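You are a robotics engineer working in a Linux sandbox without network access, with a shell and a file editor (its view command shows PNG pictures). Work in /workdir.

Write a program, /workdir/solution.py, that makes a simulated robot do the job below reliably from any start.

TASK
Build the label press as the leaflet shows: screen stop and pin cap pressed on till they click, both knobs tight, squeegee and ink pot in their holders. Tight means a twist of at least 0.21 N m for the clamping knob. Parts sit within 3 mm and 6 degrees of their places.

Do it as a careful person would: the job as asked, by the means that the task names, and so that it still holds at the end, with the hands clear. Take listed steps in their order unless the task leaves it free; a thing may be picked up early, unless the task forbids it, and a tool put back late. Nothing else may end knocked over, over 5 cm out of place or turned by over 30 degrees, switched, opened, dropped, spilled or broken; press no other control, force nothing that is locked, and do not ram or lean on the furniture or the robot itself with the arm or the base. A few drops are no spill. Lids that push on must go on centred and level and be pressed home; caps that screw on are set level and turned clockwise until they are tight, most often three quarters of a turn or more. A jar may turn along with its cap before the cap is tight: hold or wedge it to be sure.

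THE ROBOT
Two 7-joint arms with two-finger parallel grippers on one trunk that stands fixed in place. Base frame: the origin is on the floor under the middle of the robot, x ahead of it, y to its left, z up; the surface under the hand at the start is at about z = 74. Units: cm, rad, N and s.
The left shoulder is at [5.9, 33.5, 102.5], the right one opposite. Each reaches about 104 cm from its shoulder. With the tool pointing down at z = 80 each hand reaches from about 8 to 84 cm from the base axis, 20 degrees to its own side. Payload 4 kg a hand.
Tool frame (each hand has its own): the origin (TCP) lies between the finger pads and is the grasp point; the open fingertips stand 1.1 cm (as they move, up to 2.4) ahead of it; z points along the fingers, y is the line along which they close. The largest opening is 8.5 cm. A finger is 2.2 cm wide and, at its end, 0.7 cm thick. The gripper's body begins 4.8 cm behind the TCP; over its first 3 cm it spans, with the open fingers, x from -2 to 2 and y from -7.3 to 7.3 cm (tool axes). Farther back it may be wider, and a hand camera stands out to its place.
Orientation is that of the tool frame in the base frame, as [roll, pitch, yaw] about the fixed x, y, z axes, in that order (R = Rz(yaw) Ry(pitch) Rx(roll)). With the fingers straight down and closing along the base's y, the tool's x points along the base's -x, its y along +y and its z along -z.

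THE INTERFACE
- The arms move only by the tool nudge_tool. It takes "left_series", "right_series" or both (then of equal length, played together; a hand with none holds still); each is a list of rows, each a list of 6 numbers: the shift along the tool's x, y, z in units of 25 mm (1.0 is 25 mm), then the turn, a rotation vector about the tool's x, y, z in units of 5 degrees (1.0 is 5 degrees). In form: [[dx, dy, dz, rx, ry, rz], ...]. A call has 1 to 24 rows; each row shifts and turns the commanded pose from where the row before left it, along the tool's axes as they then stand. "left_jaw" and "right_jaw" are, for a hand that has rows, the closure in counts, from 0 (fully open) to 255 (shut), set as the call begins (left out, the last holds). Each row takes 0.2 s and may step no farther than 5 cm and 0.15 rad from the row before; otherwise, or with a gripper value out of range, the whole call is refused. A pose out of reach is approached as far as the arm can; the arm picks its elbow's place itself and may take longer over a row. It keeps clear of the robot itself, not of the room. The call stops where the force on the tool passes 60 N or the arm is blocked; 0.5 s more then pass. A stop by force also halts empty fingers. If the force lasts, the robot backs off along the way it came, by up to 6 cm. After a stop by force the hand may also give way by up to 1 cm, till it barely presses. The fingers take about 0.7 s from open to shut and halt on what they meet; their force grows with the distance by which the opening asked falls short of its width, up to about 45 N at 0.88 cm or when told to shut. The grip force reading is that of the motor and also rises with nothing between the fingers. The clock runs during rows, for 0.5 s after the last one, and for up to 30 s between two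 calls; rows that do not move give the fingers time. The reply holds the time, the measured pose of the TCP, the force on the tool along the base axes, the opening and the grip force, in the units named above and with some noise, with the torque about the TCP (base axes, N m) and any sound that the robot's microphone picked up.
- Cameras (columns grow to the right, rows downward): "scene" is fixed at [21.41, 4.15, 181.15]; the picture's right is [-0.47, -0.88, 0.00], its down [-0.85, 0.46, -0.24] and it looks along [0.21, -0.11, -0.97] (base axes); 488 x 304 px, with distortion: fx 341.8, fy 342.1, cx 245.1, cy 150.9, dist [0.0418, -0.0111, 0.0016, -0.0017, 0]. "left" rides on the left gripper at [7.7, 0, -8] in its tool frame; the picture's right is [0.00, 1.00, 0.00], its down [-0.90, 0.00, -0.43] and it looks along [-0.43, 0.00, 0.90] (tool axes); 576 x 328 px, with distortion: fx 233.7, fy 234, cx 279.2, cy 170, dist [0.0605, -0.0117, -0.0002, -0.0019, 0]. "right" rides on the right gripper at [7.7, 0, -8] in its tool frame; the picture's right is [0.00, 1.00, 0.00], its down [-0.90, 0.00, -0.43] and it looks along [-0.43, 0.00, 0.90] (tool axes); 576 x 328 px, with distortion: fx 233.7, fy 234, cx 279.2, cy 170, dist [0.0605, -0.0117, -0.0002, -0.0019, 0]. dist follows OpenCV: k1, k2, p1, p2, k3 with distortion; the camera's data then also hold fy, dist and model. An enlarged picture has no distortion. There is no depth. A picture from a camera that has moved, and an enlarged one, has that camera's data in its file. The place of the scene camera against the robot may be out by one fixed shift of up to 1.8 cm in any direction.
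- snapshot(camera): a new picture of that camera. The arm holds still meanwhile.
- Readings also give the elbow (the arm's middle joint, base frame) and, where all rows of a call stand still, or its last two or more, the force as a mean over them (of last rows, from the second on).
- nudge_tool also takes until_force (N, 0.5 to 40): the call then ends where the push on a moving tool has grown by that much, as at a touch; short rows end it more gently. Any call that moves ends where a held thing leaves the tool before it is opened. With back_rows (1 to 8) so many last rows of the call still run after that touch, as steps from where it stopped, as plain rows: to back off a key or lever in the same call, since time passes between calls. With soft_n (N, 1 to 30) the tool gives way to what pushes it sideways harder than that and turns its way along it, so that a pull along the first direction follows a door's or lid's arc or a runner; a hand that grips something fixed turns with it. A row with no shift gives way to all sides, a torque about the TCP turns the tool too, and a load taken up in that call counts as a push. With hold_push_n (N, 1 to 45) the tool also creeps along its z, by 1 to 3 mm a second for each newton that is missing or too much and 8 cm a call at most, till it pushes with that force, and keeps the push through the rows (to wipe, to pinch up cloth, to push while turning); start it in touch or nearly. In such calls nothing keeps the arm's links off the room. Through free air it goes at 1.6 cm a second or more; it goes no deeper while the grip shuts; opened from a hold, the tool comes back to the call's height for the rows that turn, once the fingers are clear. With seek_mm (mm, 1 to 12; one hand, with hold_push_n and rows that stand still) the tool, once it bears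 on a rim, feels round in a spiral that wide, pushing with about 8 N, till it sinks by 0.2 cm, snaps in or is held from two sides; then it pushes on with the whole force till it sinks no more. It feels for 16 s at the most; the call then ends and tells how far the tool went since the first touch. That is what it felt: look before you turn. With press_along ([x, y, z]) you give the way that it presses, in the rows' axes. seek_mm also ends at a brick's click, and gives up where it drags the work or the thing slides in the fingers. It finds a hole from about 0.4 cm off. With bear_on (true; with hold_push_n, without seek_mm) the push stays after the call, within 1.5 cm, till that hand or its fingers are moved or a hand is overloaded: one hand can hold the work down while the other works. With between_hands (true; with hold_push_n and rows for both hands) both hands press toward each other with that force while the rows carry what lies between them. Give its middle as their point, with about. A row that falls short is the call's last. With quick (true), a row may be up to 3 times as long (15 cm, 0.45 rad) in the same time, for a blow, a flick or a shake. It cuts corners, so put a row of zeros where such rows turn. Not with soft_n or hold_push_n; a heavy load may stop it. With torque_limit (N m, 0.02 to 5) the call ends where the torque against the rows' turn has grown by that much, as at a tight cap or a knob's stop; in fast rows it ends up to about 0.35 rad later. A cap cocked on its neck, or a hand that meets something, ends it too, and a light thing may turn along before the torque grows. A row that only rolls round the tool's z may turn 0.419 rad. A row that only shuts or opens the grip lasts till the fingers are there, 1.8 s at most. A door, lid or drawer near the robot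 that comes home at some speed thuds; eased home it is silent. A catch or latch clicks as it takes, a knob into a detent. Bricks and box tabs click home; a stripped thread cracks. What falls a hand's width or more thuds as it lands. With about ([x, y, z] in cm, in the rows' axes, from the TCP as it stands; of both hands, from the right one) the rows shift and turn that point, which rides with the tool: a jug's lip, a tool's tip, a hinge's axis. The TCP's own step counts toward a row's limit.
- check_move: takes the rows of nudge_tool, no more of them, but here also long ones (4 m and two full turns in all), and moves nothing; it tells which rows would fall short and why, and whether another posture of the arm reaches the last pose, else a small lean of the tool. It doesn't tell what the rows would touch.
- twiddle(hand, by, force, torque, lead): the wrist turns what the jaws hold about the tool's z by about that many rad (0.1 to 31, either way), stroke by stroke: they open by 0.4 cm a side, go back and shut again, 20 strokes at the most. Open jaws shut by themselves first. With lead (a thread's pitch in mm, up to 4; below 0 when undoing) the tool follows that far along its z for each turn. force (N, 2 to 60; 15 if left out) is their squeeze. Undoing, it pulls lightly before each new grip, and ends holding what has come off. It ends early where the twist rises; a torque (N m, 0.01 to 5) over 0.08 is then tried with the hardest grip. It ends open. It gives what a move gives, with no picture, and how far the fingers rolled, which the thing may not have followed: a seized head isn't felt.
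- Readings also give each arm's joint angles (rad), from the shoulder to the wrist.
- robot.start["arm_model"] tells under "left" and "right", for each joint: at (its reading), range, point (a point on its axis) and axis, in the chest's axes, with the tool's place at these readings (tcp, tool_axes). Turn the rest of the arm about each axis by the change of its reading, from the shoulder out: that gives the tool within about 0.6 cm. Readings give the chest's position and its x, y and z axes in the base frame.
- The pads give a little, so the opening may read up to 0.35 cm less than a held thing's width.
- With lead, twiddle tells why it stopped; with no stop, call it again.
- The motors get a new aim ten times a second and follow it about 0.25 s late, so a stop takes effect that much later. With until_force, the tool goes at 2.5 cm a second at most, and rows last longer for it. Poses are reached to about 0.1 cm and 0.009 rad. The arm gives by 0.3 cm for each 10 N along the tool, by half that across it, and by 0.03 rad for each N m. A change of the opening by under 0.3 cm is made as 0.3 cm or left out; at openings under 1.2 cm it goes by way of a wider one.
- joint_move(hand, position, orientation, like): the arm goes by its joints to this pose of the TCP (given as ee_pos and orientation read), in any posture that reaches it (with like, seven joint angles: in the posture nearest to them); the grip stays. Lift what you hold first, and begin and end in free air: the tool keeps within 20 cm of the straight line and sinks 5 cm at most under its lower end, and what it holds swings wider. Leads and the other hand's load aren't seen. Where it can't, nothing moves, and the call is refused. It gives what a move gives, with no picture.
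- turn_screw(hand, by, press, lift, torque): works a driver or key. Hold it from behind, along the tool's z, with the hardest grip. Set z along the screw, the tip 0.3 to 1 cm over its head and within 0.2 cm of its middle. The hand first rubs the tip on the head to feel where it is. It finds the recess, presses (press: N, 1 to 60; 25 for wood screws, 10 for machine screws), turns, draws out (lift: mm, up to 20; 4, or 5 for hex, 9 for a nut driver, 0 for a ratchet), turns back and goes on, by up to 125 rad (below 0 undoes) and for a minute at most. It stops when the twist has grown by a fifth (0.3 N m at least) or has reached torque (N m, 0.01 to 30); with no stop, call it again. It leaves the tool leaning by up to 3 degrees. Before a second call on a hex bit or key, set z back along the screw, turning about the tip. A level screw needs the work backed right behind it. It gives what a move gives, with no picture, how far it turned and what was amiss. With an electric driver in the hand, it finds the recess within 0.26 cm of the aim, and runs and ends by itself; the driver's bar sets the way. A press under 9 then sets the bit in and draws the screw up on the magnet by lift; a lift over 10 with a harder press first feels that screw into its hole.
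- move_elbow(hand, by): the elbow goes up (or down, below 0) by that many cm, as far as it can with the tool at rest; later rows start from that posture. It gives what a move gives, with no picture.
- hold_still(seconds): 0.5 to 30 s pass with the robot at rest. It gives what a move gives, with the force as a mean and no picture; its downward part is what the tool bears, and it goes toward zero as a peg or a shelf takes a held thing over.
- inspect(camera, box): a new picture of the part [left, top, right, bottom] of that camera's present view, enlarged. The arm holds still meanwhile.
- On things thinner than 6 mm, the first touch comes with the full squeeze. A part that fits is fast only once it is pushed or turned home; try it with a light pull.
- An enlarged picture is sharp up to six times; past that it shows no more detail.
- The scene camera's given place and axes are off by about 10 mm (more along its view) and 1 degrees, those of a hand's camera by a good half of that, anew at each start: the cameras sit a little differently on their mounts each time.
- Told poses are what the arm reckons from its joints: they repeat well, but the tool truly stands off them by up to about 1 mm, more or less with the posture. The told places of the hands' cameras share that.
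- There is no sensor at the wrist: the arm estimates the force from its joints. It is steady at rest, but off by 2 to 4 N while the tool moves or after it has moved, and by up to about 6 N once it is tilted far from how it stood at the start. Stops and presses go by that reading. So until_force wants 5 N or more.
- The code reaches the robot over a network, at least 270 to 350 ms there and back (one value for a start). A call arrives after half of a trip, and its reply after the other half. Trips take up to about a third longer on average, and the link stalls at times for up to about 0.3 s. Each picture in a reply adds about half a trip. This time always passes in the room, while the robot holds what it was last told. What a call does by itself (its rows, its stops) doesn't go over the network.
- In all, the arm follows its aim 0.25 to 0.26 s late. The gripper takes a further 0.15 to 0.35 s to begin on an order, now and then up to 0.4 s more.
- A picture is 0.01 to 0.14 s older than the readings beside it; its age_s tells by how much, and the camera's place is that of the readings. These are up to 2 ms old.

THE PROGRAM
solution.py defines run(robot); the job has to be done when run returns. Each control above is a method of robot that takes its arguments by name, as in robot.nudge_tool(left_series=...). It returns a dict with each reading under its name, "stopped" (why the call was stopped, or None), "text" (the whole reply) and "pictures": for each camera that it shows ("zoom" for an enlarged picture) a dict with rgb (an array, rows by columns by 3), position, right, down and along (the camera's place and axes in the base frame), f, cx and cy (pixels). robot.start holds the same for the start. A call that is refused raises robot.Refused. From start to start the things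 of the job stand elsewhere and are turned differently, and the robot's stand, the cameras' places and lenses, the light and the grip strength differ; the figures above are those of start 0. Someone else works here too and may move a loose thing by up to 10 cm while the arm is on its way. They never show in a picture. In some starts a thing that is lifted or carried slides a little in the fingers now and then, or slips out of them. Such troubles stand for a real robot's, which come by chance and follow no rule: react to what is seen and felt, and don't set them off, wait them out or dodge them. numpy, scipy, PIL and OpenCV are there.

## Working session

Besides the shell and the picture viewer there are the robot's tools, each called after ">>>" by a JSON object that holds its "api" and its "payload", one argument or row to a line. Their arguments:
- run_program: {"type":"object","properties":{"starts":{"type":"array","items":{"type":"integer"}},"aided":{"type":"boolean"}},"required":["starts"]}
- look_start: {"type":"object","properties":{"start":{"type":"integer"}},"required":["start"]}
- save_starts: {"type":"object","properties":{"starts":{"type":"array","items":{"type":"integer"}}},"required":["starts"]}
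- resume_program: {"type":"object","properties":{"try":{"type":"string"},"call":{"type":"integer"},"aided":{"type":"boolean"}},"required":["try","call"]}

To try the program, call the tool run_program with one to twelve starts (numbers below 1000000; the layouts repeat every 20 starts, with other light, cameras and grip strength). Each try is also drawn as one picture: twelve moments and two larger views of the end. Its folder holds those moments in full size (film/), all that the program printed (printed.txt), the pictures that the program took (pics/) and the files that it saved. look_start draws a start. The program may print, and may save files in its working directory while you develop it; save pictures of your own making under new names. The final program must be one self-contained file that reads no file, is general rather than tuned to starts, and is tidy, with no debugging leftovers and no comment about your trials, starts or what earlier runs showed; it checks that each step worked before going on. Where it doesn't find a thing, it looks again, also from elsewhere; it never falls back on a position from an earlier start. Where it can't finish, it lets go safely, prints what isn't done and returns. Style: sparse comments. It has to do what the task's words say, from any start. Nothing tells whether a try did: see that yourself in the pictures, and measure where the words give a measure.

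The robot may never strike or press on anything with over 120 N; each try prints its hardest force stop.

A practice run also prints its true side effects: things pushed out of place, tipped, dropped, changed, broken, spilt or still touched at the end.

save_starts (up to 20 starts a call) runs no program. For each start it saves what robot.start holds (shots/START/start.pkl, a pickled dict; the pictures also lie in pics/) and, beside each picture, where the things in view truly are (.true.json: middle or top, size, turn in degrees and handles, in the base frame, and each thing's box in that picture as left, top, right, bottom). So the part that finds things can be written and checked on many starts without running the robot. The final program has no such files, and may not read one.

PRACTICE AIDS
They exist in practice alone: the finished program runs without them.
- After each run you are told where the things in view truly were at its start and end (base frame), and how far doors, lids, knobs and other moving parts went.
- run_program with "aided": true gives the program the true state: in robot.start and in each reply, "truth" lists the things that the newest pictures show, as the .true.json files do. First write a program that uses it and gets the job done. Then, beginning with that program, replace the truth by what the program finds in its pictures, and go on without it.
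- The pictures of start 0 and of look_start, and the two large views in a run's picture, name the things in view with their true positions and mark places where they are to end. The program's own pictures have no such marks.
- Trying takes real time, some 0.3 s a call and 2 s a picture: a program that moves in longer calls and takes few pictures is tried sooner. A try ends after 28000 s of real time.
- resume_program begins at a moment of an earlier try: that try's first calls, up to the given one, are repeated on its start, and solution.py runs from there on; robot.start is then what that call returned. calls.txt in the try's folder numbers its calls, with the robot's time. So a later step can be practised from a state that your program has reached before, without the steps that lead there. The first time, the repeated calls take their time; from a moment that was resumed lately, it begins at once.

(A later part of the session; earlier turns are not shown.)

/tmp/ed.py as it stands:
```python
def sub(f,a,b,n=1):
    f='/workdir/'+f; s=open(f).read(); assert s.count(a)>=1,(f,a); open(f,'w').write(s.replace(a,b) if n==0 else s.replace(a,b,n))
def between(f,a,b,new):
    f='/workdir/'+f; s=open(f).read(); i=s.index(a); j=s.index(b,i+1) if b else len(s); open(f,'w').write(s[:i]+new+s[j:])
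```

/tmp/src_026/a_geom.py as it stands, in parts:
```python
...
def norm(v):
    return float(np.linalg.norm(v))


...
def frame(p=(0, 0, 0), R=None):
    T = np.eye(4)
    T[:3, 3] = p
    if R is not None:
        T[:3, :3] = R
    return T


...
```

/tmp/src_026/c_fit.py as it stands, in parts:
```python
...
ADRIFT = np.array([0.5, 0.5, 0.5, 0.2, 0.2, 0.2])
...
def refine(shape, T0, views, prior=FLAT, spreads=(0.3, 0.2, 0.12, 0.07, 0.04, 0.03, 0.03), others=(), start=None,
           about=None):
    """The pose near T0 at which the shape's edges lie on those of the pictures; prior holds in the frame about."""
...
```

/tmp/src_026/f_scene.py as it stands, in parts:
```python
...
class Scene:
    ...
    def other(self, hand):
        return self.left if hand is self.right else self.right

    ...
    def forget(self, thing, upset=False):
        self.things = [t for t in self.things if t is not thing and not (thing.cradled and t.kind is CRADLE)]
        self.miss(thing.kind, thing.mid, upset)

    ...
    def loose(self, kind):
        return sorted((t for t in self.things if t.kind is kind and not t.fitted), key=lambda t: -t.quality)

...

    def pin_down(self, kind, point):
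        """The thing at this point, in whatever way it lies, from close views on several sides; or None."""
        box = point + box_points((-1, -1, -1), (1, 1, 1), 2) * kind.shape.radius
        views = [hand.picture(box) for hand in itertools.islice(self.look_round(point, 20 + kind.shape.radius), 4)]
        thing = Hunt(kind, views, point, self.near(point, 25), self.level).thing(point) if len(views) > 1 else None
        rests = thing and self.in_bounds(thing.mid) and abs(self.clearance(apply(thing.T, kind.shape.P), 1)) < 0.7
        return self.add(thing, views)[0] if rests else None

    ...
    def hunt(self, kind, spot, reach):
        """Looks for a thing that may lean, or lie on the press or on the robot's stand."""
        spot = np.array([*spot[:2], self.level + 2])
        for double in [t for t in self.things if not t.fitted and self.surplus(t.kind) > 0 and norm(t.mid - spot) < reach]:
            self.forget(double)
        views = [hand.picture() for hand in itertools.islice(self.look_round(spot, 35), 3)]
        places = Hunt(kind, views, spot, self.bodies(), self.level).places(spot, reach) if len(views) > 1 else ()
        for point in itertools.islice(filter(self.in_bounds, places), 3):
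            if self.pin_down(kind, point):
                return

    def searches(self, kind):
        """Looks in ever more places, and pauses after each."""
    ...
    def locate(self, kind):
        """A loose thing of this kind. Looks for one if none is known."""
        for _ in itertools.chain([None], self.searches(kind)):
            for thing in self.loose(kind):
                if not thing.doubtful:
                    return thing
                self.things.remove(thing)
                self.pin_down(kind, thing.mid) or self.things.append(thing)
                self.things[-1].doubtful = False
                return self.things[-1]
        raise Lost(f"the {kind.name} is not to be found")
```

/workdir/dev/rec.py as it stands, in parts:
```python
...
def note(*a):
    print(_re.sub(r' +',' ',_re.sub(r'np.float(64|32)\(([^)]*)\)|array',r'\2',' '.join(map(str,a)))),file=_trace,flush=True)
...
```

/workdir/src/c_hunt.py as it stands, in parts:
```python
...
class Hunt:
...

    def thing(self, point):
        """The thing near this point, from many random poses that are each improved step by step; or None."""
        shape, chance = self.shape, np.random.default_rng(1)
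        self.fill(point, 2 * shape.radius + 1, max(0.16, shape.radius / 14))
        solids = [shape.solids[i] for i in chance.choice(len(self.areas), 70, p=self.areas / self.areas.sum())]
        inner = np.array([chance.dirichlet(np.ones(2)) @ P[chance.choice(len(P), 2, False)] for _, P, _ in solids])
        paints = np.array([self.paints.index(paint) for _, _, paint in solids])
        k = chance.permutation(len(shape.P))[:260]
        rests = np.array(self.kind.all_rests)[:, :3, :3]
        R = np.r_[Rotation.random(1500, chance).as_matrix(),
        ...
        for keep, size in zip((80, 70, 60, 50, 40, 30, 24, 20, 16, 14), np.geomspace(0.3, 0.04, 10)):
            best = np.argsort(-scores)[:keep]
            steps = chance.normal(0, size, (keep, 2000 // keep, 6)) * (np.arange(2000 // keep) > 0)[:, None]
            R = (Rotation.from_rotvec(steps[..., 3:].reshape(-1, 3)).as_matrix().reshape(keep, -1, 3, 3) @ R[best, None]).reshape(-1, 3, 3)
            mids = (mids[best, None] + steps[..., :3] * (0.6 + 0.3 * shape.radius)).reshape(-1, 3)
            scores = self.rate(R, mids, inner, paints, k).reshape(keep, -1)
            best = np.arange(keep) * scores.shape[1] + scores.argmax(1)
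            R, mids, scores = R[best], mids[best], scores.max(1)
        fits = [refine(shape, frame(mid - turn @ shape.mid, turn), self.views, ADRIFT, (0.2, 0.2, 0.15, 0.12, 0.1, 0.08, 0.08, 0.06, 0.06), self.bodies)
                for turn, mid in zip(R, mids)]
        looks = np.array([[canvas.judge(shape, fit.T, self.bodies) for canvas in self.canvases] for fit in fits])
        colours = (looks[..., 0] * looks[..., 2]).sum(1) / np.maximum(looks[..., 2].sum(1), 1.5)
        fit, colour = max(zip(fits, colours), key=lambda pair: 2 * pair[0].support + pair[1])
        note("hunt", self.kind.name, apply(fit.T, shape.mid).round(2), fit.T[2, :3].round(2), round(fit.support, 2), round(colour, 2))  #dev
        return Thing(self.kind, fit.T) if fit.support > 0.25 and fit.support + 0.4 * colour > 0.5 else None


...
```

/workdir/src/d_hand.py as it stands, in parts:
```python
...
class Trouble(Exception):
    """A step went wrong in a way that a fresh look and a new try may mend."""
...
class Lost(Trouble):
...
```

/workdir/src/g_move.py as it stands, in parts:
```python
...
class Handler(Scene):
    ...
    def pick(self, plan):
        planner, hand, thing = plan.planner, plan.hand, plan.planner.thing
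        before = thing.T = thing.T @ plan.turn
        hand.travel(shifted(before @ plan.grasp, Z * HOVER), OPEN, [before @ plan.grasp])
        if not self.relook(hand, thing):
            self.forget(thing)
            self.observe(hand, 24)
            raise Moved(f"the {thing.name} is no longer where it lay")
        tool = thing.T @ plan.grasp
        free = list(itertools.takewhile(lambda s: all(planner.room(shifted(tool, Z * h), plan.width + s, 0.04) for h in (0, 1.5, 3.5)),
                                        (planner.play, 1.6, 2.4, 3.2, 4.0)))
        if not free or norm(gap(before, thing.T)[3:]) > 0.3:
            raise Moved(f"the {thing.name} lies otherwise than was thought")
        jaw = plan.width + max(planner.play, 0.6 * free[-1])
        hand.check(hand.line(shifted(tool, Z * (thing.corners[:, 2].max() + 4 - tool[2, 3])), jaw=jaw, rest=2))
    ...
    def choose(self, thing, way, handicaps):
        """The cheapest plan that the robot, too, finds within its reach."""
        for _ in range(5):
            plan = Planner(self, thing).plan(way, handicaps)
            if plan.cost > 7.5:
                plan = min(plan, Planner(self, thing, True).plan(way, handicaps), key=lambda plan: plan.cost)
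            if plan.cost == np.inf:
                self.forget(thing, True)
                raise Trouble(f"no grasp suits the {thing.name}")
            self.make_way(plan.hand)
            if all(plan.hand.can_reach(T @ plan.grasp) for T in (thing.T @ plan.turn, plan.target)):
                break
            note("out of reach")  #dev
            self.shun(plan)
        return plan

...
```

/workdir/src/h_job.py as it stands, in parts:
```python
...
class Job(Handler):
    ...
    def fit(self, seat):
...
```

```bash
cd /workdir && cat > /tmp/e5.py <<'EOF'
exec(open('/tmp/ed.py').read())
f='src/c_hunt.py'
sub(f,'''    def thing(self, point):
        """The thing near this point, from many random poses that are each improved step by step; or None."""''','''    def thing(self, point, guesses=()):
        """The thing near this point, from the guesses and from random poses that are improved step by step; or None."""''')
sub(f,'''        fits = [refine(shape, frame(mid - turn @ shape.mid, turn), self.views, ADRIFT, (0.2, 0.2, 0.15, 0.12, 0.1, 0.08, 0.08, 0.06, 0.06), self.bodies)
                for turn, mid in zip(R, mids)]
''','''        fits = [refine(shape, T, self.views, ADRIFT, (0.2, 0.2, 0.15, 0.12, 0.1, 0.08, 0.08, 0.06, 0.06), self.bodies)
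                for T in (*guesses, *(frame(mid - turn @ shape.mid, turn) for turn, mid in zip(R, mids)))]
''')
f='src/f_scene.py'
sub(f,'def pin_down(self, kind, point):','def pin_down(self, kind, point, guesses=()):')
sub(f,'self.level).thing(point) if','self.level).thing(point, guesses) if')
sub(f,'''        for _ in itertools.chain([None], self.searches(kind)):
            for thing in self.loose(kind):
                if not thing.doubtful:
                    return thing
                self.things.remove(thing)
                self.pin_down(kind, thing.mid) or self.things.append(thing)
                self.things[-1].doubtful = False
                return self.things[-1]
        raise Lost(f"the {kind.name} is not to be found")
''','''        unproven = []
        for _ in itertools.chain([None], self.searches(kind)):
            for thing in self.loose(kind):
                if not thing.doubtful:
                    return thing
                self.things.remove(thing)
                if sum(norm(thing.mid - other.mid) < 6 for other in unproven) < 2 and self.pin_down(kind, thing.mid, [thing.T]):
                    return self.things[-1]
                unproven.append(thing)
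        if not unproven:
            raise Lost(f"the {kind.name} is not to be found")
        thing = max(unproven, key=lambda thing: thing.quality)
        thing.doubtful = False
        self.things.append(thing)
        return thing
''')
sub(f,'filter(self.in_bounds, places), 3)','filter(self.in_bounds, places), 4)')
f='src/g_move.py'
sub(f,'''            self.forget(thing)
            raise Trouble(f"the fingers missed the {thing.name}")''','''            self.forget(thing, True)
            raise Trouble(f"the fingers missed the {thing.name}")''')
EOF
python3 /tmp/e5.py; time OMP_NUM_THREADS=1 timeout 560 python3 /tmp/th.py | cut -c1-190
```

```text
113 platen was [ 21.1 -35.7 77. ] [0.82 0.28 0.51] 0.1 0.4 | now [ 25. -44. 77.] [-0.99 -0.1 0.03] 0.17 -0.1 False
113 platen was [ 21.9 -36. 75.3] [ 0.01 -0.18 0.98] 0.14 0.37 | now [ 24.9 -34.1 91.3] [-0.25 -0.93 0.26] 0.28 -0.02 False
113 platen was [ 26.4 -10.4 76.7] [-0.96 0.09 0.25] 0.24 0.2 | now [ 23.6 -10.9 86.9] [ 0.02 -0.94 0.35] 0.4 -0.13 False
113 platen was [82.5 47.4 82.6] [-0.11 -0.19 -0.97] 0.05 0.56 | now [76.2 47.3 91.2] [0.33 0.94 0.1 ] 0.15 -0.06 False
114 platen post was [44.4 -2.8 76. ] [ 0.01 -0.01 1. ] 0.6 0.55 | now [44.4 -2.8 76. ] [0.01 0.01 1. ] 0.62 0.62 True
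114 pin cap was [ 49. -43.9 75. ] [-0.01 0. -1. ] 0.75 0.59 | now [ 49. -43.9 75. ] [-0.01 0.87 -0.5 ] 0.74 0.68 True
114 pin cap was [ 48.7 -44.6 74.9] [-0.01 -0.87 0.5 ] 0.75 0.61 | now [ 48.7 -44.6 74.9] [ 0.01 -0.87 0.5 ] 0.75 0.68 True
114 pin cap was [ 48.8 -44.6 75. ] [-0.01 0.87 -0.5 ] 0.72 0.61 | now [ 48.8 -44.6 75. ] [-0.01 -0.87 -0.5 ] 0.72 0.68 True
114 pin cap was [ 48.9 -44. 75. ] [0.01 0. 1. ] 0.81 0.6 | now [ 48.9 -44. 75. ] [0.01 0. 1. ] 0.81 0.67 True
118 knob was [ 20.2 -37.7 75.1] [0.01 0. 1. ] 0.58 0.53 | now [ 20.1 -37.6 75.1] [ 0.01 -0.01 1. ] 0.53 0.39 True
114 pin cap was [ 49. -44. 75.] [-0. 0. 1.] 0.7 0.61 | now [ 49. -44. 75.] [-0. -0.87 0.5 ] 0.7 0.68 True
114 squeegee was [49.6 25.7 74.8] [ 1. 0. -0.02] 0.63 0.65 | now [49.6 25.7 74.8] [ 1. 0. -0.02] 0.63 0.71 True
114 squeegee was [49.7 25.7 74.8] [ 1. 0.01 -0.02] 0.49 0.65 | now [49.7 25.7 74.8] [ 1. 0.01 -0.02] 0.49 0.72 True
114 squeegee was [49.6 25.7 74.8] [ 1. 0. -0.02] 0.56 0.65 | now [49.7 25.7 74.8] [ 1. 0. -0.02] 0.55 0.71 True
114 squeegee was [49.6 25.7 74.8] [ 1. 0. -0.02] 0.59 0.65 | now [49.6 25.7 74.8] [ 1. 0. -0.02] 0.59 0.72 True
132 hinge block was [ 35.3 -36. 74.8] [-1. 0.01 -0. ] 0.78 0.74 | now [ 35.3 -36. 74.8] [ 1. -0.01 -0. ] 0.78 0.84 True
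132 hinge pin was [58.9 48. 81.7] [0.93 0.04 0.35] 0.15 0.49 | now [53.7 52.5 93.9] [0.89 0.11 0.43] 0.19 -0.0 False
132 hinge pin was [79.6 24.9 85.6] [ 0.12 0.44 -0.89] 0.26 0.06 | now [65. 17. 94.5] [ 1. 0.02 -0.05] 0.22 0.0 False
132 hinge pin was [44.9 48.9 81.8] [ 0.83 -0.55 0.11] 0.22 0.26 | now [45.3 60.9 78. ] [-0.47 0.81 0.35] 0.27 -0.04 False
132 hinge pin was [15.9 -8.2 74.1] [0. 0.54 0.84] 0.34 0.36 | now [ 16.7 -14.7 74. ] [-0.01 0.39 0.92] 0.48 -0.32 False
134 pin cap was [ 49.1 -44.1 75. ] [ 0.01 -0.87 -0.5 ] 0.78 0.64 | now [ 49.1 -44.1 75. ] [-0.01 0.87 0.5 ] 0.78 0.72 True
140 screen stop was [ 51.9 -16. 75.6] [-0.39 -0.92 0.01] 0.61 0.5 | now [ 51.9 -16. 75.6] [ 0.34 -0.94 0.01] 0.61 0.63 True
140 pin cap was [ 67.9 -15.7 75.1] [-0.02 -0. 1. ] 0.83 0.62 | now [ 67.9 -15.7 75. ] [0.02 0. 1. ] 0.83 0.69 True
140 pin cap was [ 67.9 -15.7 75. ] [0.01 0.87 0.49] 0.65 0.62 | now [ 67.9 -15.7 75. ] [0.01 0.87 0.49] 0.65 0.69 True
140 pin cap was [ 67.8 -15.7 75.1] [-0.02 -0.01 1. ] 0.79 0.63 | now [ 67.8 -15.7 75.1] [ 0.02 -0.87 -0.5 ] 0.79 0.7 True
140 pin cap was [ 67.9 -15.7 75.1] [ 0.01 -0.87 0.49] 0.75 0.63 | now [ 67.9 -15.7 75.1] [0.01 0.86 0.51] 0.75 0.7 True
141 platen post was [ 47. -19.5 81.2] [ 0.01 -0.02 1. ] 0.52 0.65 | now [ 46.9 -19.5 81.1] [0.02 0.01 1. ] 0.53 0.71 True
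141 clamp bar was [ 37. -14.6 81.8] [-0.01 -0.06 1. ] 0.52 0.75 | now [ 37. -14.6 81.8] [-0. -0.05 1. ] 0.51 0.86 True
142 platen was [ 66.4 -15.5 77. ] [-0.84 -0.01 -0.55] 0.39 0.13 | now [ 66.4 -15.5 77. ] [ 0.83 -0.01 -0.55] 0.4 0.23 False
142 platen was [ 66.3 -15.5 77.2] [-0.86 -0.04 -0.51] 0.33 0.09 | now [ 66.4 -15.5 77. ] [-0.84 -0. -0.55] 0.45 0.14 True
142 platen was [86.9 40.3 86.7] [0.57 0.04 0.82] 0.2 0.37 | now [71.9 48.1 84.1] [ 0.02 -0.89 0.45] 0.22 -0.06 False
142 platen was [ 20.2 -14.8 75.2] [0.63 0.04 0.77] 0.3 -0.14 | now [ 20.1 -15.6 74.4] [ 0.49 -0.05 0.87] 0.28 0.15 False
143 hinge block was [ 46.7 -19.8 82.9] [-0. -0. 1.] 0.61 0.72 | now [ 46.8 -19.8 82.9] [-0.01 -0. 1. ] 0.59 0.87 True
143 ink pot was [29.2 13.1 75.6] [-0.4 0.92 -0.03] 0.14 0.35 | now [25.8 13. 76.8] [ 0.04 0.05 -1. ] 0.23 -0.19 False
143 ink pot was [30.4 16.1 75.6] [-0.78 0.51 0.36] 0.17 0.37 | now [27.9 13.1 83.7] [ 0.39 -0.07 0.92] 0.21 -0.18 False
143 ink pot was [ 30.5 -15.8 75.5] [-0.95 0.13 0.29] 0.19 0.42 | now [ 28.7 -10.9 80. ] [-0.26 0.22 0.94] 0.39 -0.08 False
143 ink pot was [31.2 0.6 76. ] [ 0.84 0.52 -0.15] 0.2 0.43 | now [28.8 3.3 80.7] [-0.73 -0.68 0.01] 0.27 -0.1 False
144 press head was [ 47.2 -32.2 76.2] [0.07 0.07 0.99] 0.57 0.85 | now [ 47.2 -32.2 76.2] [0.07 0.07 0.99] 0.57 0.91 True
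144 squeegee was [ 61. -31.1 75. ] [ 1. 0. -0.02] 0.55 0.71 | now [ 61. -31.1 75. ] [ 1. 0. -0.02] 0.55 0.79 True
145 hinge pin was [ 16.6 -35.2 74.3] [-0.03 -0.74 0.68] 0.29 0.16 | now [ 35. -32.5 75.7] [-0.05 0.93 -0.38] 0.47 0.5 True
145 hinge pin was [ 16.4 -40.2 75.2] [0.14 0.75 0.64] 0.27 -0.02 | now [ 31.1 -24. 92.5] [ 0.99 -0.1 0.04] 0.28 -0.01 False
145 hinge pin was [ 18.1 -35.2 78.2] [-0.07 -1. 0.05] 0.31 0.24 | now [ 35. -32.5 75.7] [-0.06 -0.22 0.97] 0.37 0.6 True
145 hinge pin was [ 16.6 -34.4 74.5] [-0.04 -0.56 0.83] 0.39 0.16 | now [ 35. -32.4 75.6] [-0.09 0.22 0.97] 0.44 0.52 True
146 screen stop was [15.8 -7.7 75.3] [ 0.78 0.55 -0.32] 0.21 0.45 | now [21.8 -5.8 74.7] [-0.07 0.99 0.08] 0.2 0.09 False
146 screen stop was [17.3 3.4 76.5] [-0.15 -0.13 -0.98] 0.23 0.05 | now [19.7 -0.9 82.4] [-0.06 0.41 0.91] 0.34 -0.07 False
146 screen stop was [20.2 -5.8 76.3] [ 0.18 -0.17 -0.97] 0.21 0.21 | now [20.2 -5.8 76.2] [ 0.24 0.05 -0.97] 0.26 0.15 False
146 screen stop was [ 16. -42.8 74.9] [ 0.87 -0.48 -0.1 ] 0.21 0.22 | now [ 9.4 -37.4 83.9] [0.55 0.19 0.81] 0.38 -0.01 False
147 platen was [ 39.8 -31.1 75.8] [0. 0.1 1. ] 0.66 0.88 | now [ 39.8 -31.1 75.8] [-0. -0.1 1. ] 0.66 0.93 True
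147 hinge block was [51.6 23.7 74.8] [ 1. 0. -0.01] 0.73 0.76 | now [51.6 23.7 74.8] [-1. -0. -0.01] 0.73 0.84 True
147 pin cap was [ 25.5 -23. 75.1] [-1. -0.01 0.03] 0.53 0.53 | now [ 25.5 -23. 75.1] [-1. 0.02 0.02] 0.53 0.6 True
147 pin cap was [ 25.5 -23. 75.1] [-1. -0.01 0.02] 0.54 0.52 | now [ 25.5 -23. 75.1] [-1. 0.01 -0.03] 0.56 0.6 True
147 pin cap was [ 25.5 -23. 75.1] [-1. 0.03 -0.01] 0.53 0.53 | now [ 25.5 -23. 75.1] [-1. 0.02 0.02] 0.52 0.61 True
147 pin cap was [ 25.5 -23. 75. ] [ 1. -0.02 0.02] 0.52 0.54 | now [ 25.5 -23. 75. ] [-1. 0. -0.03] 0.52 0.61 True
148 hinge block was [ 45.9 -12. 78.2] [-0. -0.01 1. ] 0.59 0.64 | now [ 45.9 -12. 78.2] [-0. -0.01 1. ] 0.59 0.83 True
148 clamp bar was [ 44.3 -26. 81.4] [ 0. -1. 0.] 0.59 0.67 | now [ 44.3 -26. 81.4] [-0. 1. 0.] 0.59 0.85 True
148 clamp bar was [ 44.3 -26. 81.5] [0. 1. 0.] 0.57 0.68 | now [ 44.3 -26. 81.5] [0. 1. 0.01] 0.57 0.82 True
148 clamp bar was [ 44.2 -26. 81.4] [-0. 1. -0.03] 0.56 0.67 | now [ 44.2 -26. 81.4] [ 0.01 -1. -0.03] 0.56 0.83 True
148 clamp bar was [ 44.2 -26. 81.5] [-0. 1. 0.] 0.55 0.66 | now [ 44.2 -26. 81.5] [-0. 1. 0.] 0.55 0.83 True
149 press head was [ 34.4 -16. 76.9] [ 0. -0.79 -0.61] 0.35 0.61 | now [ 34.4 -14.7 78. ] [ 0.01 -0.96 0.27] 0.23 0.78 False
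149 press head was [ 34.5 -14.7 78. ] [-0.02 -0.92 0.39] 0.26 0.6 | now [ 34.4 -16.5 77.9] [ 0.02 -0.88 -0.48] 0.3 0.57 True
149 knob was [ 21.5 -22.2 75.2] [-0.96 0.21 0.18] 0.49 0.37 | now [ 21.5 -22.2 75.2] [-0.96 0.19 0.18] 0.51 0.48 True
150 hinge pin was [16.7 -6.7 74.4] [0.05 0.93 0.37] 0.32 -0.01 | now [ 4.6 -1.2 88.3] [ 1. 0.03 -0.02] 0.28 -0.18 False
150 hinge pin was [ 16.1 -22.5 74.9] [-0.01 -0.59 0.81] 0.25 0.15 | now [ 4.5 3. 84.2] [ 0.17 -0.11 0.98] 0.4 0.0 False
150 hinge pin was [ 16.7 -18.5 74.5] [-0.16 0.47 0.87] 0.28 0.08 | now [39.1 2. 78. ] [-0.4 -0.43 0.81] 0.4 -0.0 False
150 hinge pin was [ 16. -14. 75.2] [-0.12 -0.6 0.79] 0.15 0.09 | now [19.5 0.1 83.7] [-0.87 -0.46 -0.16] 0.45 -0.0 False
202 clamp bar was [51.1 -2.8 74.4] [-0.01 -0. -1. ] 0.53 0.85 | now [51.1 -2.8 74.4] [-0.01 0. 1. ] 0.52 0.86 True
202 clamp bar was [50.9 -2.9 74.4] [ 0. 0.01 -1. ] 0.52 0.85 | now [50.9 -2.9 74.4] [ 0. 0. -1.] 0.51 0.85 True
204 clamp bar was [ 66.2 -18. 74.5] [0. 0.01 1. ] 0.73 0.84 | now [ 66.2 -18. 74.5] [0. 0.01 1. ] 0.73 0.84 True
205 screen stop was [18. -2. 77.] [-0.08 0.31 -0.95] 0.31 0.13 | now [21.8 -9.6 75.8] [-0.43 0.85 -0.31] 0.32 -0.37 False
205 screen stop was [15.9 17.6 75.6] [ 0.93 -0.35 0.13] 0.29 0.27 | now [ 6.2 24.7 82.4] [-0.44 -0.79 0.42] 0.34 -0.0 False
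205 screen stop was [15.4 9.7 74.5] [ 0.98 -0.19 0.01] 0.32 0.34 | now [12.5 12. 80. ] [ 0.27 -0.48 0.84] 0.36 -0.08 False
205 screen stop was [ 15.8 -10.5 75.2] [ 0.57 -0.82 0.01] 0.32 0.1 | now [ 17.5 -10.8 76.5] [0.4 0.05 0.92] 0.35 -0.18 False
208 platen was [32.2 -7.8 76. ] [0.15 0.33 0.93] 0.6 0.77 | now [32.2 -7.8 76. ] [0.15 0.33 0.93] 0.6 0.78 True
208 squeegee was [21.6 3.2 74.9] [ 1. -0. 0.01] 0.56 0.69 | now [21.6 3.2 74.9] [ 1. -0. 0.01] 0.56 0.69 True
209 platen post was [ 30.7 -35.4 75.4] [ 1. -0. -0.01] 0.64 0.61 | now [ 30.7 -35.4 75.4] [ 1. -0. -0.01] 0.64 0.61 True
209 platen post was [ 29.9 -16.4 76.2] [-1. 0.01 0. ] 0.66 0.77 | now [ 29.9 -16.4 76.2] [1. 0.02 0. ] 0.66 0.78 True
212 hinge block was [54.2 -4. 74.7] [ 1. -0.01 -0. ] 0.67 0.93 | now [54.2 -4. 74.7] [ 1. -0.01 -0. ] 0.67 0.93 True
212 hinge block was [34.4 -3.7 75.4] [ 1. 0.07 -0.06] 0.63 0.91 | now [34.4 -3.7 75.4] [-1. -0.07 -0.06] 0.63 0.91 True
212 hinge block was [25.8 0.9 77.7] [0. 0. 1.] 0.58 0.87 | now [25.8 0.9 77.7] [-0. -0. 1.] 0.57 0.87 True
213 screen stop was [ 26.8 -12.8 74.6] [1. 0.07 0.05] 0.22 0.31 | now [34.3 -5.3 76.5] [ 0.73 0.62 -0.27] 0.78 -0.01 True
213 screen stop was [26.9 17.6 74.3] [ 0.98 0.06 -0.16] 0.21 0.34 | now [26.9 26.1 80. ] [0.59 0.15 0.79] 0.37 -0.02 False
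213 screen stop was [25.8 7.4 76.2] [ 0.18 0.3 -0.94] 0.18 0.38 | now [25.1 2.6 79.8] [-0.03 0.11 -0.99] 0.26 -0.09 False
213 screen stop was [ 42.9 -84.7 74.8] [ 0.89 0.2 -0.42] 0.2 0.03 | now [ 36.2 -83.5 75.7] [-0.16 0.63 -0.76] 0.22 -0.3 False
214 pin cap was [ 48.1 -44. 75. ] [-0. -0.86 0.51] 0.66 0.72 | now [ 48.1 -44. 75. ] [ 0.01 -0.01 1. ] 0.66 0.72 True
215 squeegee was [62. 16.4 74.9] [ 1. 0. -0.03] 0.55 0.8 | now [62. 16.4 74.9] [ 1. 0. -0.03] 0.55 0.8 True
216 platen was [32.8 4.5 75. ] [-0. 0. 1.] 0.63 0.96 | now [32.8 4.5 75. ] [-0. 0. 1.] 0.63 0.96 True
216 clamp bar was [ 63. -11. 74.4] [0. 0.02 1. ] 0.68 0.85 | now [ 63. -11. 74.4] [0. 0.02 1. ] 0.68 0.84 True
225 squeegee was [38.7 8.4 74.9] [-1. -0. -0.04] 0.54 0.59 | now [38.7 8.4 74.9] [ 1. 0. -0.04] 0.54 0.59 True
225 squeegee was [39.7 7.9 74.9] [ 1. 0. -0.04] 0.61 0.6 | now [39.6 7.9 74.9] [-1. -0. -0.04] 0.61 0.6 True
229 clamp bar was [25.5 12. 74.5] [-0. 0.01 -1. ] 0.71 0.84 | now [25.5 12. 74.5] [0. 0. 1.] 0.71 0.85 True
real	3m39.205s
user	6m58.315s
sys	0m11.947s
```

```bash
cd /workdir && cat > /tmp/e6.py <<'EOF'
exec(open('/tmp/ed.py').read())
f='src/c_hunt.py'
sub(f,'key=lambda pair: 2 * pair[0].support + pair[1])\n        note("hunt"','key=lambda pair: 2 * pair[0].support + pair[1] + (pair[1] > 0.1))\n        note("hunt"')
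sub(f,'if fit.support > 0.25 and fit.support + 0.4 * colour > 0.5 else None','if colour > 0.1 and fit.support > max(0.2, 0.45 - 0.4 * colour) else None')
EOF
python3 /tmp/e6.py; n=$(grep -n "PRINT the fingers can't" runs/027_start214/trace.txt | head -1 | cut -d: -f1); sed -n "$((n-30)),$((n+3))p" runs/027_start214/trace.txt | grep -v "insp \|snap " | cut -c1-270; grep -n "plan pin cap" runs/027_start214/trace.txt
```

```text
 # 361 581.4 nudge r1 [46.57, -32.06, 88.8] F[-0.6, 0.0, 0.7] w8.48 {'right_jaw': 0} 
register [-0.005 -0.011 0.005 -0.001 0.001 0.002] 0.59 561
examine hinge pin [ 0.017 -0.024 0.125 -0. 0.02 -0. ] 0.55 163 0.74 7.9
 # 366 585.8 nudge r4 [43.39, -32.15, 95.83] F[1.6, -0.6, 1.2] w8.48 {'right_jaw': 0} 
register [-0.05 0.06 -0.04 -0.001 0.002 -0.001] 0.69 607
examine hinge pin [-0.005 -0.023 -0.036 -0. 0.003 0.007] 0.46 180 0.86 4.7
 # 371 591.9 nudge r10 [43.66, -41.88, 92.36] F[1.0, 1.3, -1.2] w8.48 {'right_jaw': 0} 
register [-0.011 -0.07 0.069 0.001 0.003 -0.002] 0.49 687
examine hinge pin [ 0.024 -0.029 0.029 -0. 0.013 -0.005] 0.62 147 0.8 4.5
centre pin [-0.01 0.02]
CHECKPOINT 373
plan pin cap False [ 0 52] [80 16] [inf 2.4]
 # 377 598.2 nudge r10 [44.02, -41.8, 83.65] F[-0.8, -0.9, 1.0] w8.48 {'right_jaw': 0} 
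relook pin cap [-0.03 -0.2 0. 0. -0. -0.01] 0.51 0.6
mouth 0.04 0.41 -0.52
 # 380 600.7 nudge r3 [43.97, -41.91, 79.86] F[-0.2, -1.4, 0.2] w4.67 {'right_jaw': 114} 
 # 381 602.8 nudge r1 [43.93, -41.92, 76.64] F[0.6, 0.2, 1.8] w4.67 {'until_force': 9} 
 # 382 604.4 nudge r1 [43.92, -41.92, 76.64] F[0.5, -0.2, 1.9] w2.28 {'right_jaw': 255} 
 # 383 605.7 nudge r2 [43.89, -41.9, 78.61] F[-0.1, -1.1, 0.3] w2.28 
 # 384 607.1 nudge r2 [43.87, -41.89, 83.65] F[0.4, -1.4, 0.8] w2.28 
regard pin cap (([-0.03, 0.01, -0.04, 0. , 0.01, 0. ]), 0.67, 0.75) (([-0.22, 0.01, 0.21, 0. , 0.02, 0. ]), 0.61, 0.67)
 # 387 611.7 nudge r10 [28.94, -31.48, 82.19] F[0.0, -0.7, -0.1] w2.28 
PRINT the fingers can't get there to push
CHECKPOINT 388
 # 389 614.5 nudge r4 [28.88, -31.5, 86.21] F[-0.7, 0.4, -0.9] w2.28 {'until_force': 15} 
 # 391 617.3 nudge r7 [48.04, -43.91, 79.58] F[1.5, -0.9, 2.1] w2.28 
395:plan pin cap False [ 0 52] [80 16] [inf 2.4]
419:plan pin cap False [ 0 60] [80 16] [inf 2.7]
467:plan pin cap False [ 0 64] [80 16] [ inf 6.31]
477:plan pin cap False [ 0 64] [80 16] [ inf 6.31]
500:plan pin cap False [62 60] [80 16] [0.75 6.13]
```

```bash
cd /workdir && for r in 027_start216 027_start232; do echo == $r; n=$(grep -n "PRINT the .* arm can't" runs/$r/trace.txt | head -1 | cut -d: -f1); sed -n "$((n-12)),$((n+14))p" runs/$r/trace.txt | grep -v "insp \|snap " | cut -c1-250; done
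```

```text
== 027_start216
head [ 0.14 0.035 -0.013 -0.003 0.001 -0.006] 0.57 163
examine knob [-0.011 0.108 -0.022 0.007 -0. -0. ] 0.66 162 0.86 7.1
CHECKPOINT 618
plan knob False [48 15] [0 6] [inf inf]
relay 0.0 [41.9 9. 73.9] [0. 0. 1.]
 # 620 1105.8 nudge r21 [34.15, -60.06, 105.93] F[2.8, 2.5, 1.9] w8.52 
 # REFUSED joint_move it found no way there; nothing moved
 # 623 1114.4 joint l0 [23.86, -18.59, 100.98] F[1.0, -1.4, 1.6] w0.0 
 # 624 check left hand would fall short: row 3, 4 (row 3: the arm would meet the other arm; short by 1.1 cm and 0.0 rad; another posture of the arm reaches the last pose)
 # 625 check left hand would fall short: row 14 (row 14: the arm would meet the other arm; short by 1.0 cm and 0.0 rad; another posture of the arm reaches the last pose)
 # 626 check left hand would fall short: row 20 (row 20: the arm would meet the other arm; short by 1.1 cm and 0.0 rad; another posture of the arm reaches the last pose)
 # 627 check left hand would fall short: row 3, 4 (row 3: the arm would meet the other arm; short by 4.0 cm and 0.0 rad; another posture of the arm reaches the last pose)
PRINT the left arm can't get there
CHECKPOINT 627
plan knob False [48 15] [0 6] [inf inf]
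relay 0.3 [41.9 9. 73.9] [0. 0. 1.]
 # 628 check left hand would fall short: row 3, 4, 5, 6, 7 (row 3: the arm would meet the other arm; short by 1.9 cm and 0.244 rad; another posture of the arm reaches the last pose)
 # REFUSED joint_move it found no way there; nothing moved
 # 630 1127.3 joint l0 [23.84, -18.57, 101.02] F[-0.6, -0.7, 1.0] w0.0 
 # 631 check left hand would fall short: row 3, 4 (row 3: the arm would meet the other arm; short by 2.3 cm and 0.0 rad; another posture of the arm reaches the last pose)
 # 632 check left hand would fall short: row 14 (row 14: the arm would meet the other arm; short by 1.0 cm and 0.0 rad; another posture of the arm reaches the last pose)
 # 633 check left hand would fall short: row 20 (row 20: the arm would meet the other arm; short by 1.1 cm and 0.0 rad; another posture of the arm reaches the last pose)
 # 634 check left hand would fall short: row 3, 4 (row 3: the arm would meet the other arm; short by 4.0 cm and 0.0 rad; another posture of the arm reaches the last pose)
PRINT the left arm can't get there
CHECKPOINT 634
plan knob False [48 15] [0 6] [inf inf]
relay 0.49 [41.9 9. 73.9] [0. 0. 1.]
== 027_start232
out of reach
 # 517 check right hand would fall short: row 12 (row 12: the arm would meet the other arm; short by 4.5 cm and 0.122 rad; no clear posture reaches the last pose from here; it does with the tool turned by [0.192, 0.175, 0.052] rad about the base axes
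 # 518 check right hand would fall short: row 16, 17, 20 (row 16: the arm would meet the other arm; short by 1.5 cm and 0.035 rad; no clear posture reaches the last pose from here; it does with the tool turned by [0.192, 0.175, 0.052] rad about the b
 # 519 check right hand would fall short: row 21, 22, 23, 24 (row 21: the arm would meet the other arm; short by 6.8 cm and 0.087 rad; no clear posture reaches the last pose from here; it does with the tool turned by [0.192, 0.175, 0.052] rad about t
 # 520 check right hand would fall short: row 11, 12 (row 11: the arm would meet the other arm; short by 1.2 cm and 0.035 rad; no clear posture reaches the last pose from here; it does with the tool turned by [0.192, 0.175, 0.052] rad about the base 
 # 521 858.5 nudge r3 [46.14, -14.01, 101.02] F[1.0, -0.4, 1.5] w8.51 
 # REFUSED joint_move it found no way there; nothing moved
 # 522 861.9 joint r0 [18.47, 18.91, 101.06] F[1.4, 0.2, 0.2] w8.51 
 # 523 check right hand would fall short: row 3, 4, 5, 6 (row 3: the arm would meet the other arm; short by 1.8 cm and 0.0 rad; no clear posture reaches the last pose from here; it does with the tool turned by [0.192, 0.175, 0.052] rad about the base
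 # 524 check right hand would fall short: row 17, 18, 20, 21 (row 17: the arm would meet the other arm; short by 3.7 cm and 0.0 rad; no clear posture reaches the last pose from here; it does with the tool turned by [0.192, 0.175, 0.052] rad about the
 # 525 check right hand would fall short: row 21, 22, 23, 24 (row 21: the arm would meet the other arm; short by 7.4 cm and 0.0 rad; no clear posture reaches the last pose from here; it does with the tool turned by [0.192, 0.175, 0.052] rad about the
 # 526 check right hand would fall short: row 3, 4, 5 (row 3: the arm would meet the other arm; short by 3.8 cm and 0.0 rad; no clear posture reaches the last pose from here; it does with the tool turned by [0.192, 0.175, 0.052] rad about the base ax
PRINT the right arm can't get there
CHECKPOINT 526
plan clamp bar False [0 8] [16 16] [ inf 5.39]
relay 5.4 [41. 12. 73.9] [0. 0. 1.]
 # 527 check right hand would fall short: row 2 (row 2: the arm would meet the other arm; short by 10.4 cm and 0.0 rad; no clear posture reaches the last pose from here; it does with the tool turned by [0.192, 0.175, 0.052] rad about the base axes)
out of reach
plan clamp bar False [0 8] [16 16] [ inf 5.69]
relay 5.7 [41. 12. 73.9] [0. 0. 1.]
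 # 528 check right hand would fall short: row 2 (row 2: the arm would meet the other arm; short by 10.4 cm and 0.0 rad; no clear posture reaches the last pose from here; it does with the tool turned by [0.192, 0.175, 0.052] rad about the base axes)
out of reach
plan clamp bar False [0 8] [16 16] [ inf 5.99]
relay 6.0 [41. 12. 73.9] [0. 0. 1.]
 # 529 check right hand would fall short: row 2 (row 2: the arm would meet the other arm; short by 10.4 cm and 0.0 rad; no clear posture reaches the last pose from here; it does with the tool turned by [0.192, 0.175, 0.052] rad about the base axes)
out of reach
plan clamp bar False [0 8] [16 16] [ inf 7.56]
```

```bash
cd /workdir && ls && wc -l src/*.py && cat build.sh res.sh && ls runs | tail -15
```

```text
__pycache__
build.sh
dev
mont.py
pics
res.sh
runs
seg.sh
shots
solution.py
src
start0
tr.sh
view
   200 src/a_geom.py
   217 src/b_models.py
   252 src/c_fit.py
   365 src/c_hunt.py
   378 src/d_hand.py
   148 src/e_plan.py
   340 src/f_scene.py
   161 src/g_move.py
   539 src/h_job.py
  2600 total
#!/bin/bash
# build.sh dev [extra files] | final
cd /workdir
if [ "$1" = final ]; then cat src/*.py | grep -v '#dev$' > solution.py
else shift; cat src/*.py "$@" dev/rec.py > solution.py; fi
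python3 -m py_compile solution.py && wc -l solution.py
#!/bin/bash
# res.sh [extra files]: resumes from whichever saved state fits robot.start
cd /workdir; echo "RESUME=True" > /tmp/resume.py; ./build.sh dev /tmp/resume.py "$@"
026_start209
026_start210
026_start212
027_start211
027_start213
027_start214
027_start215
027_start216
027_start217
027_start218
027_start219
027_start224
027_start225
027_start229
027_start232
```

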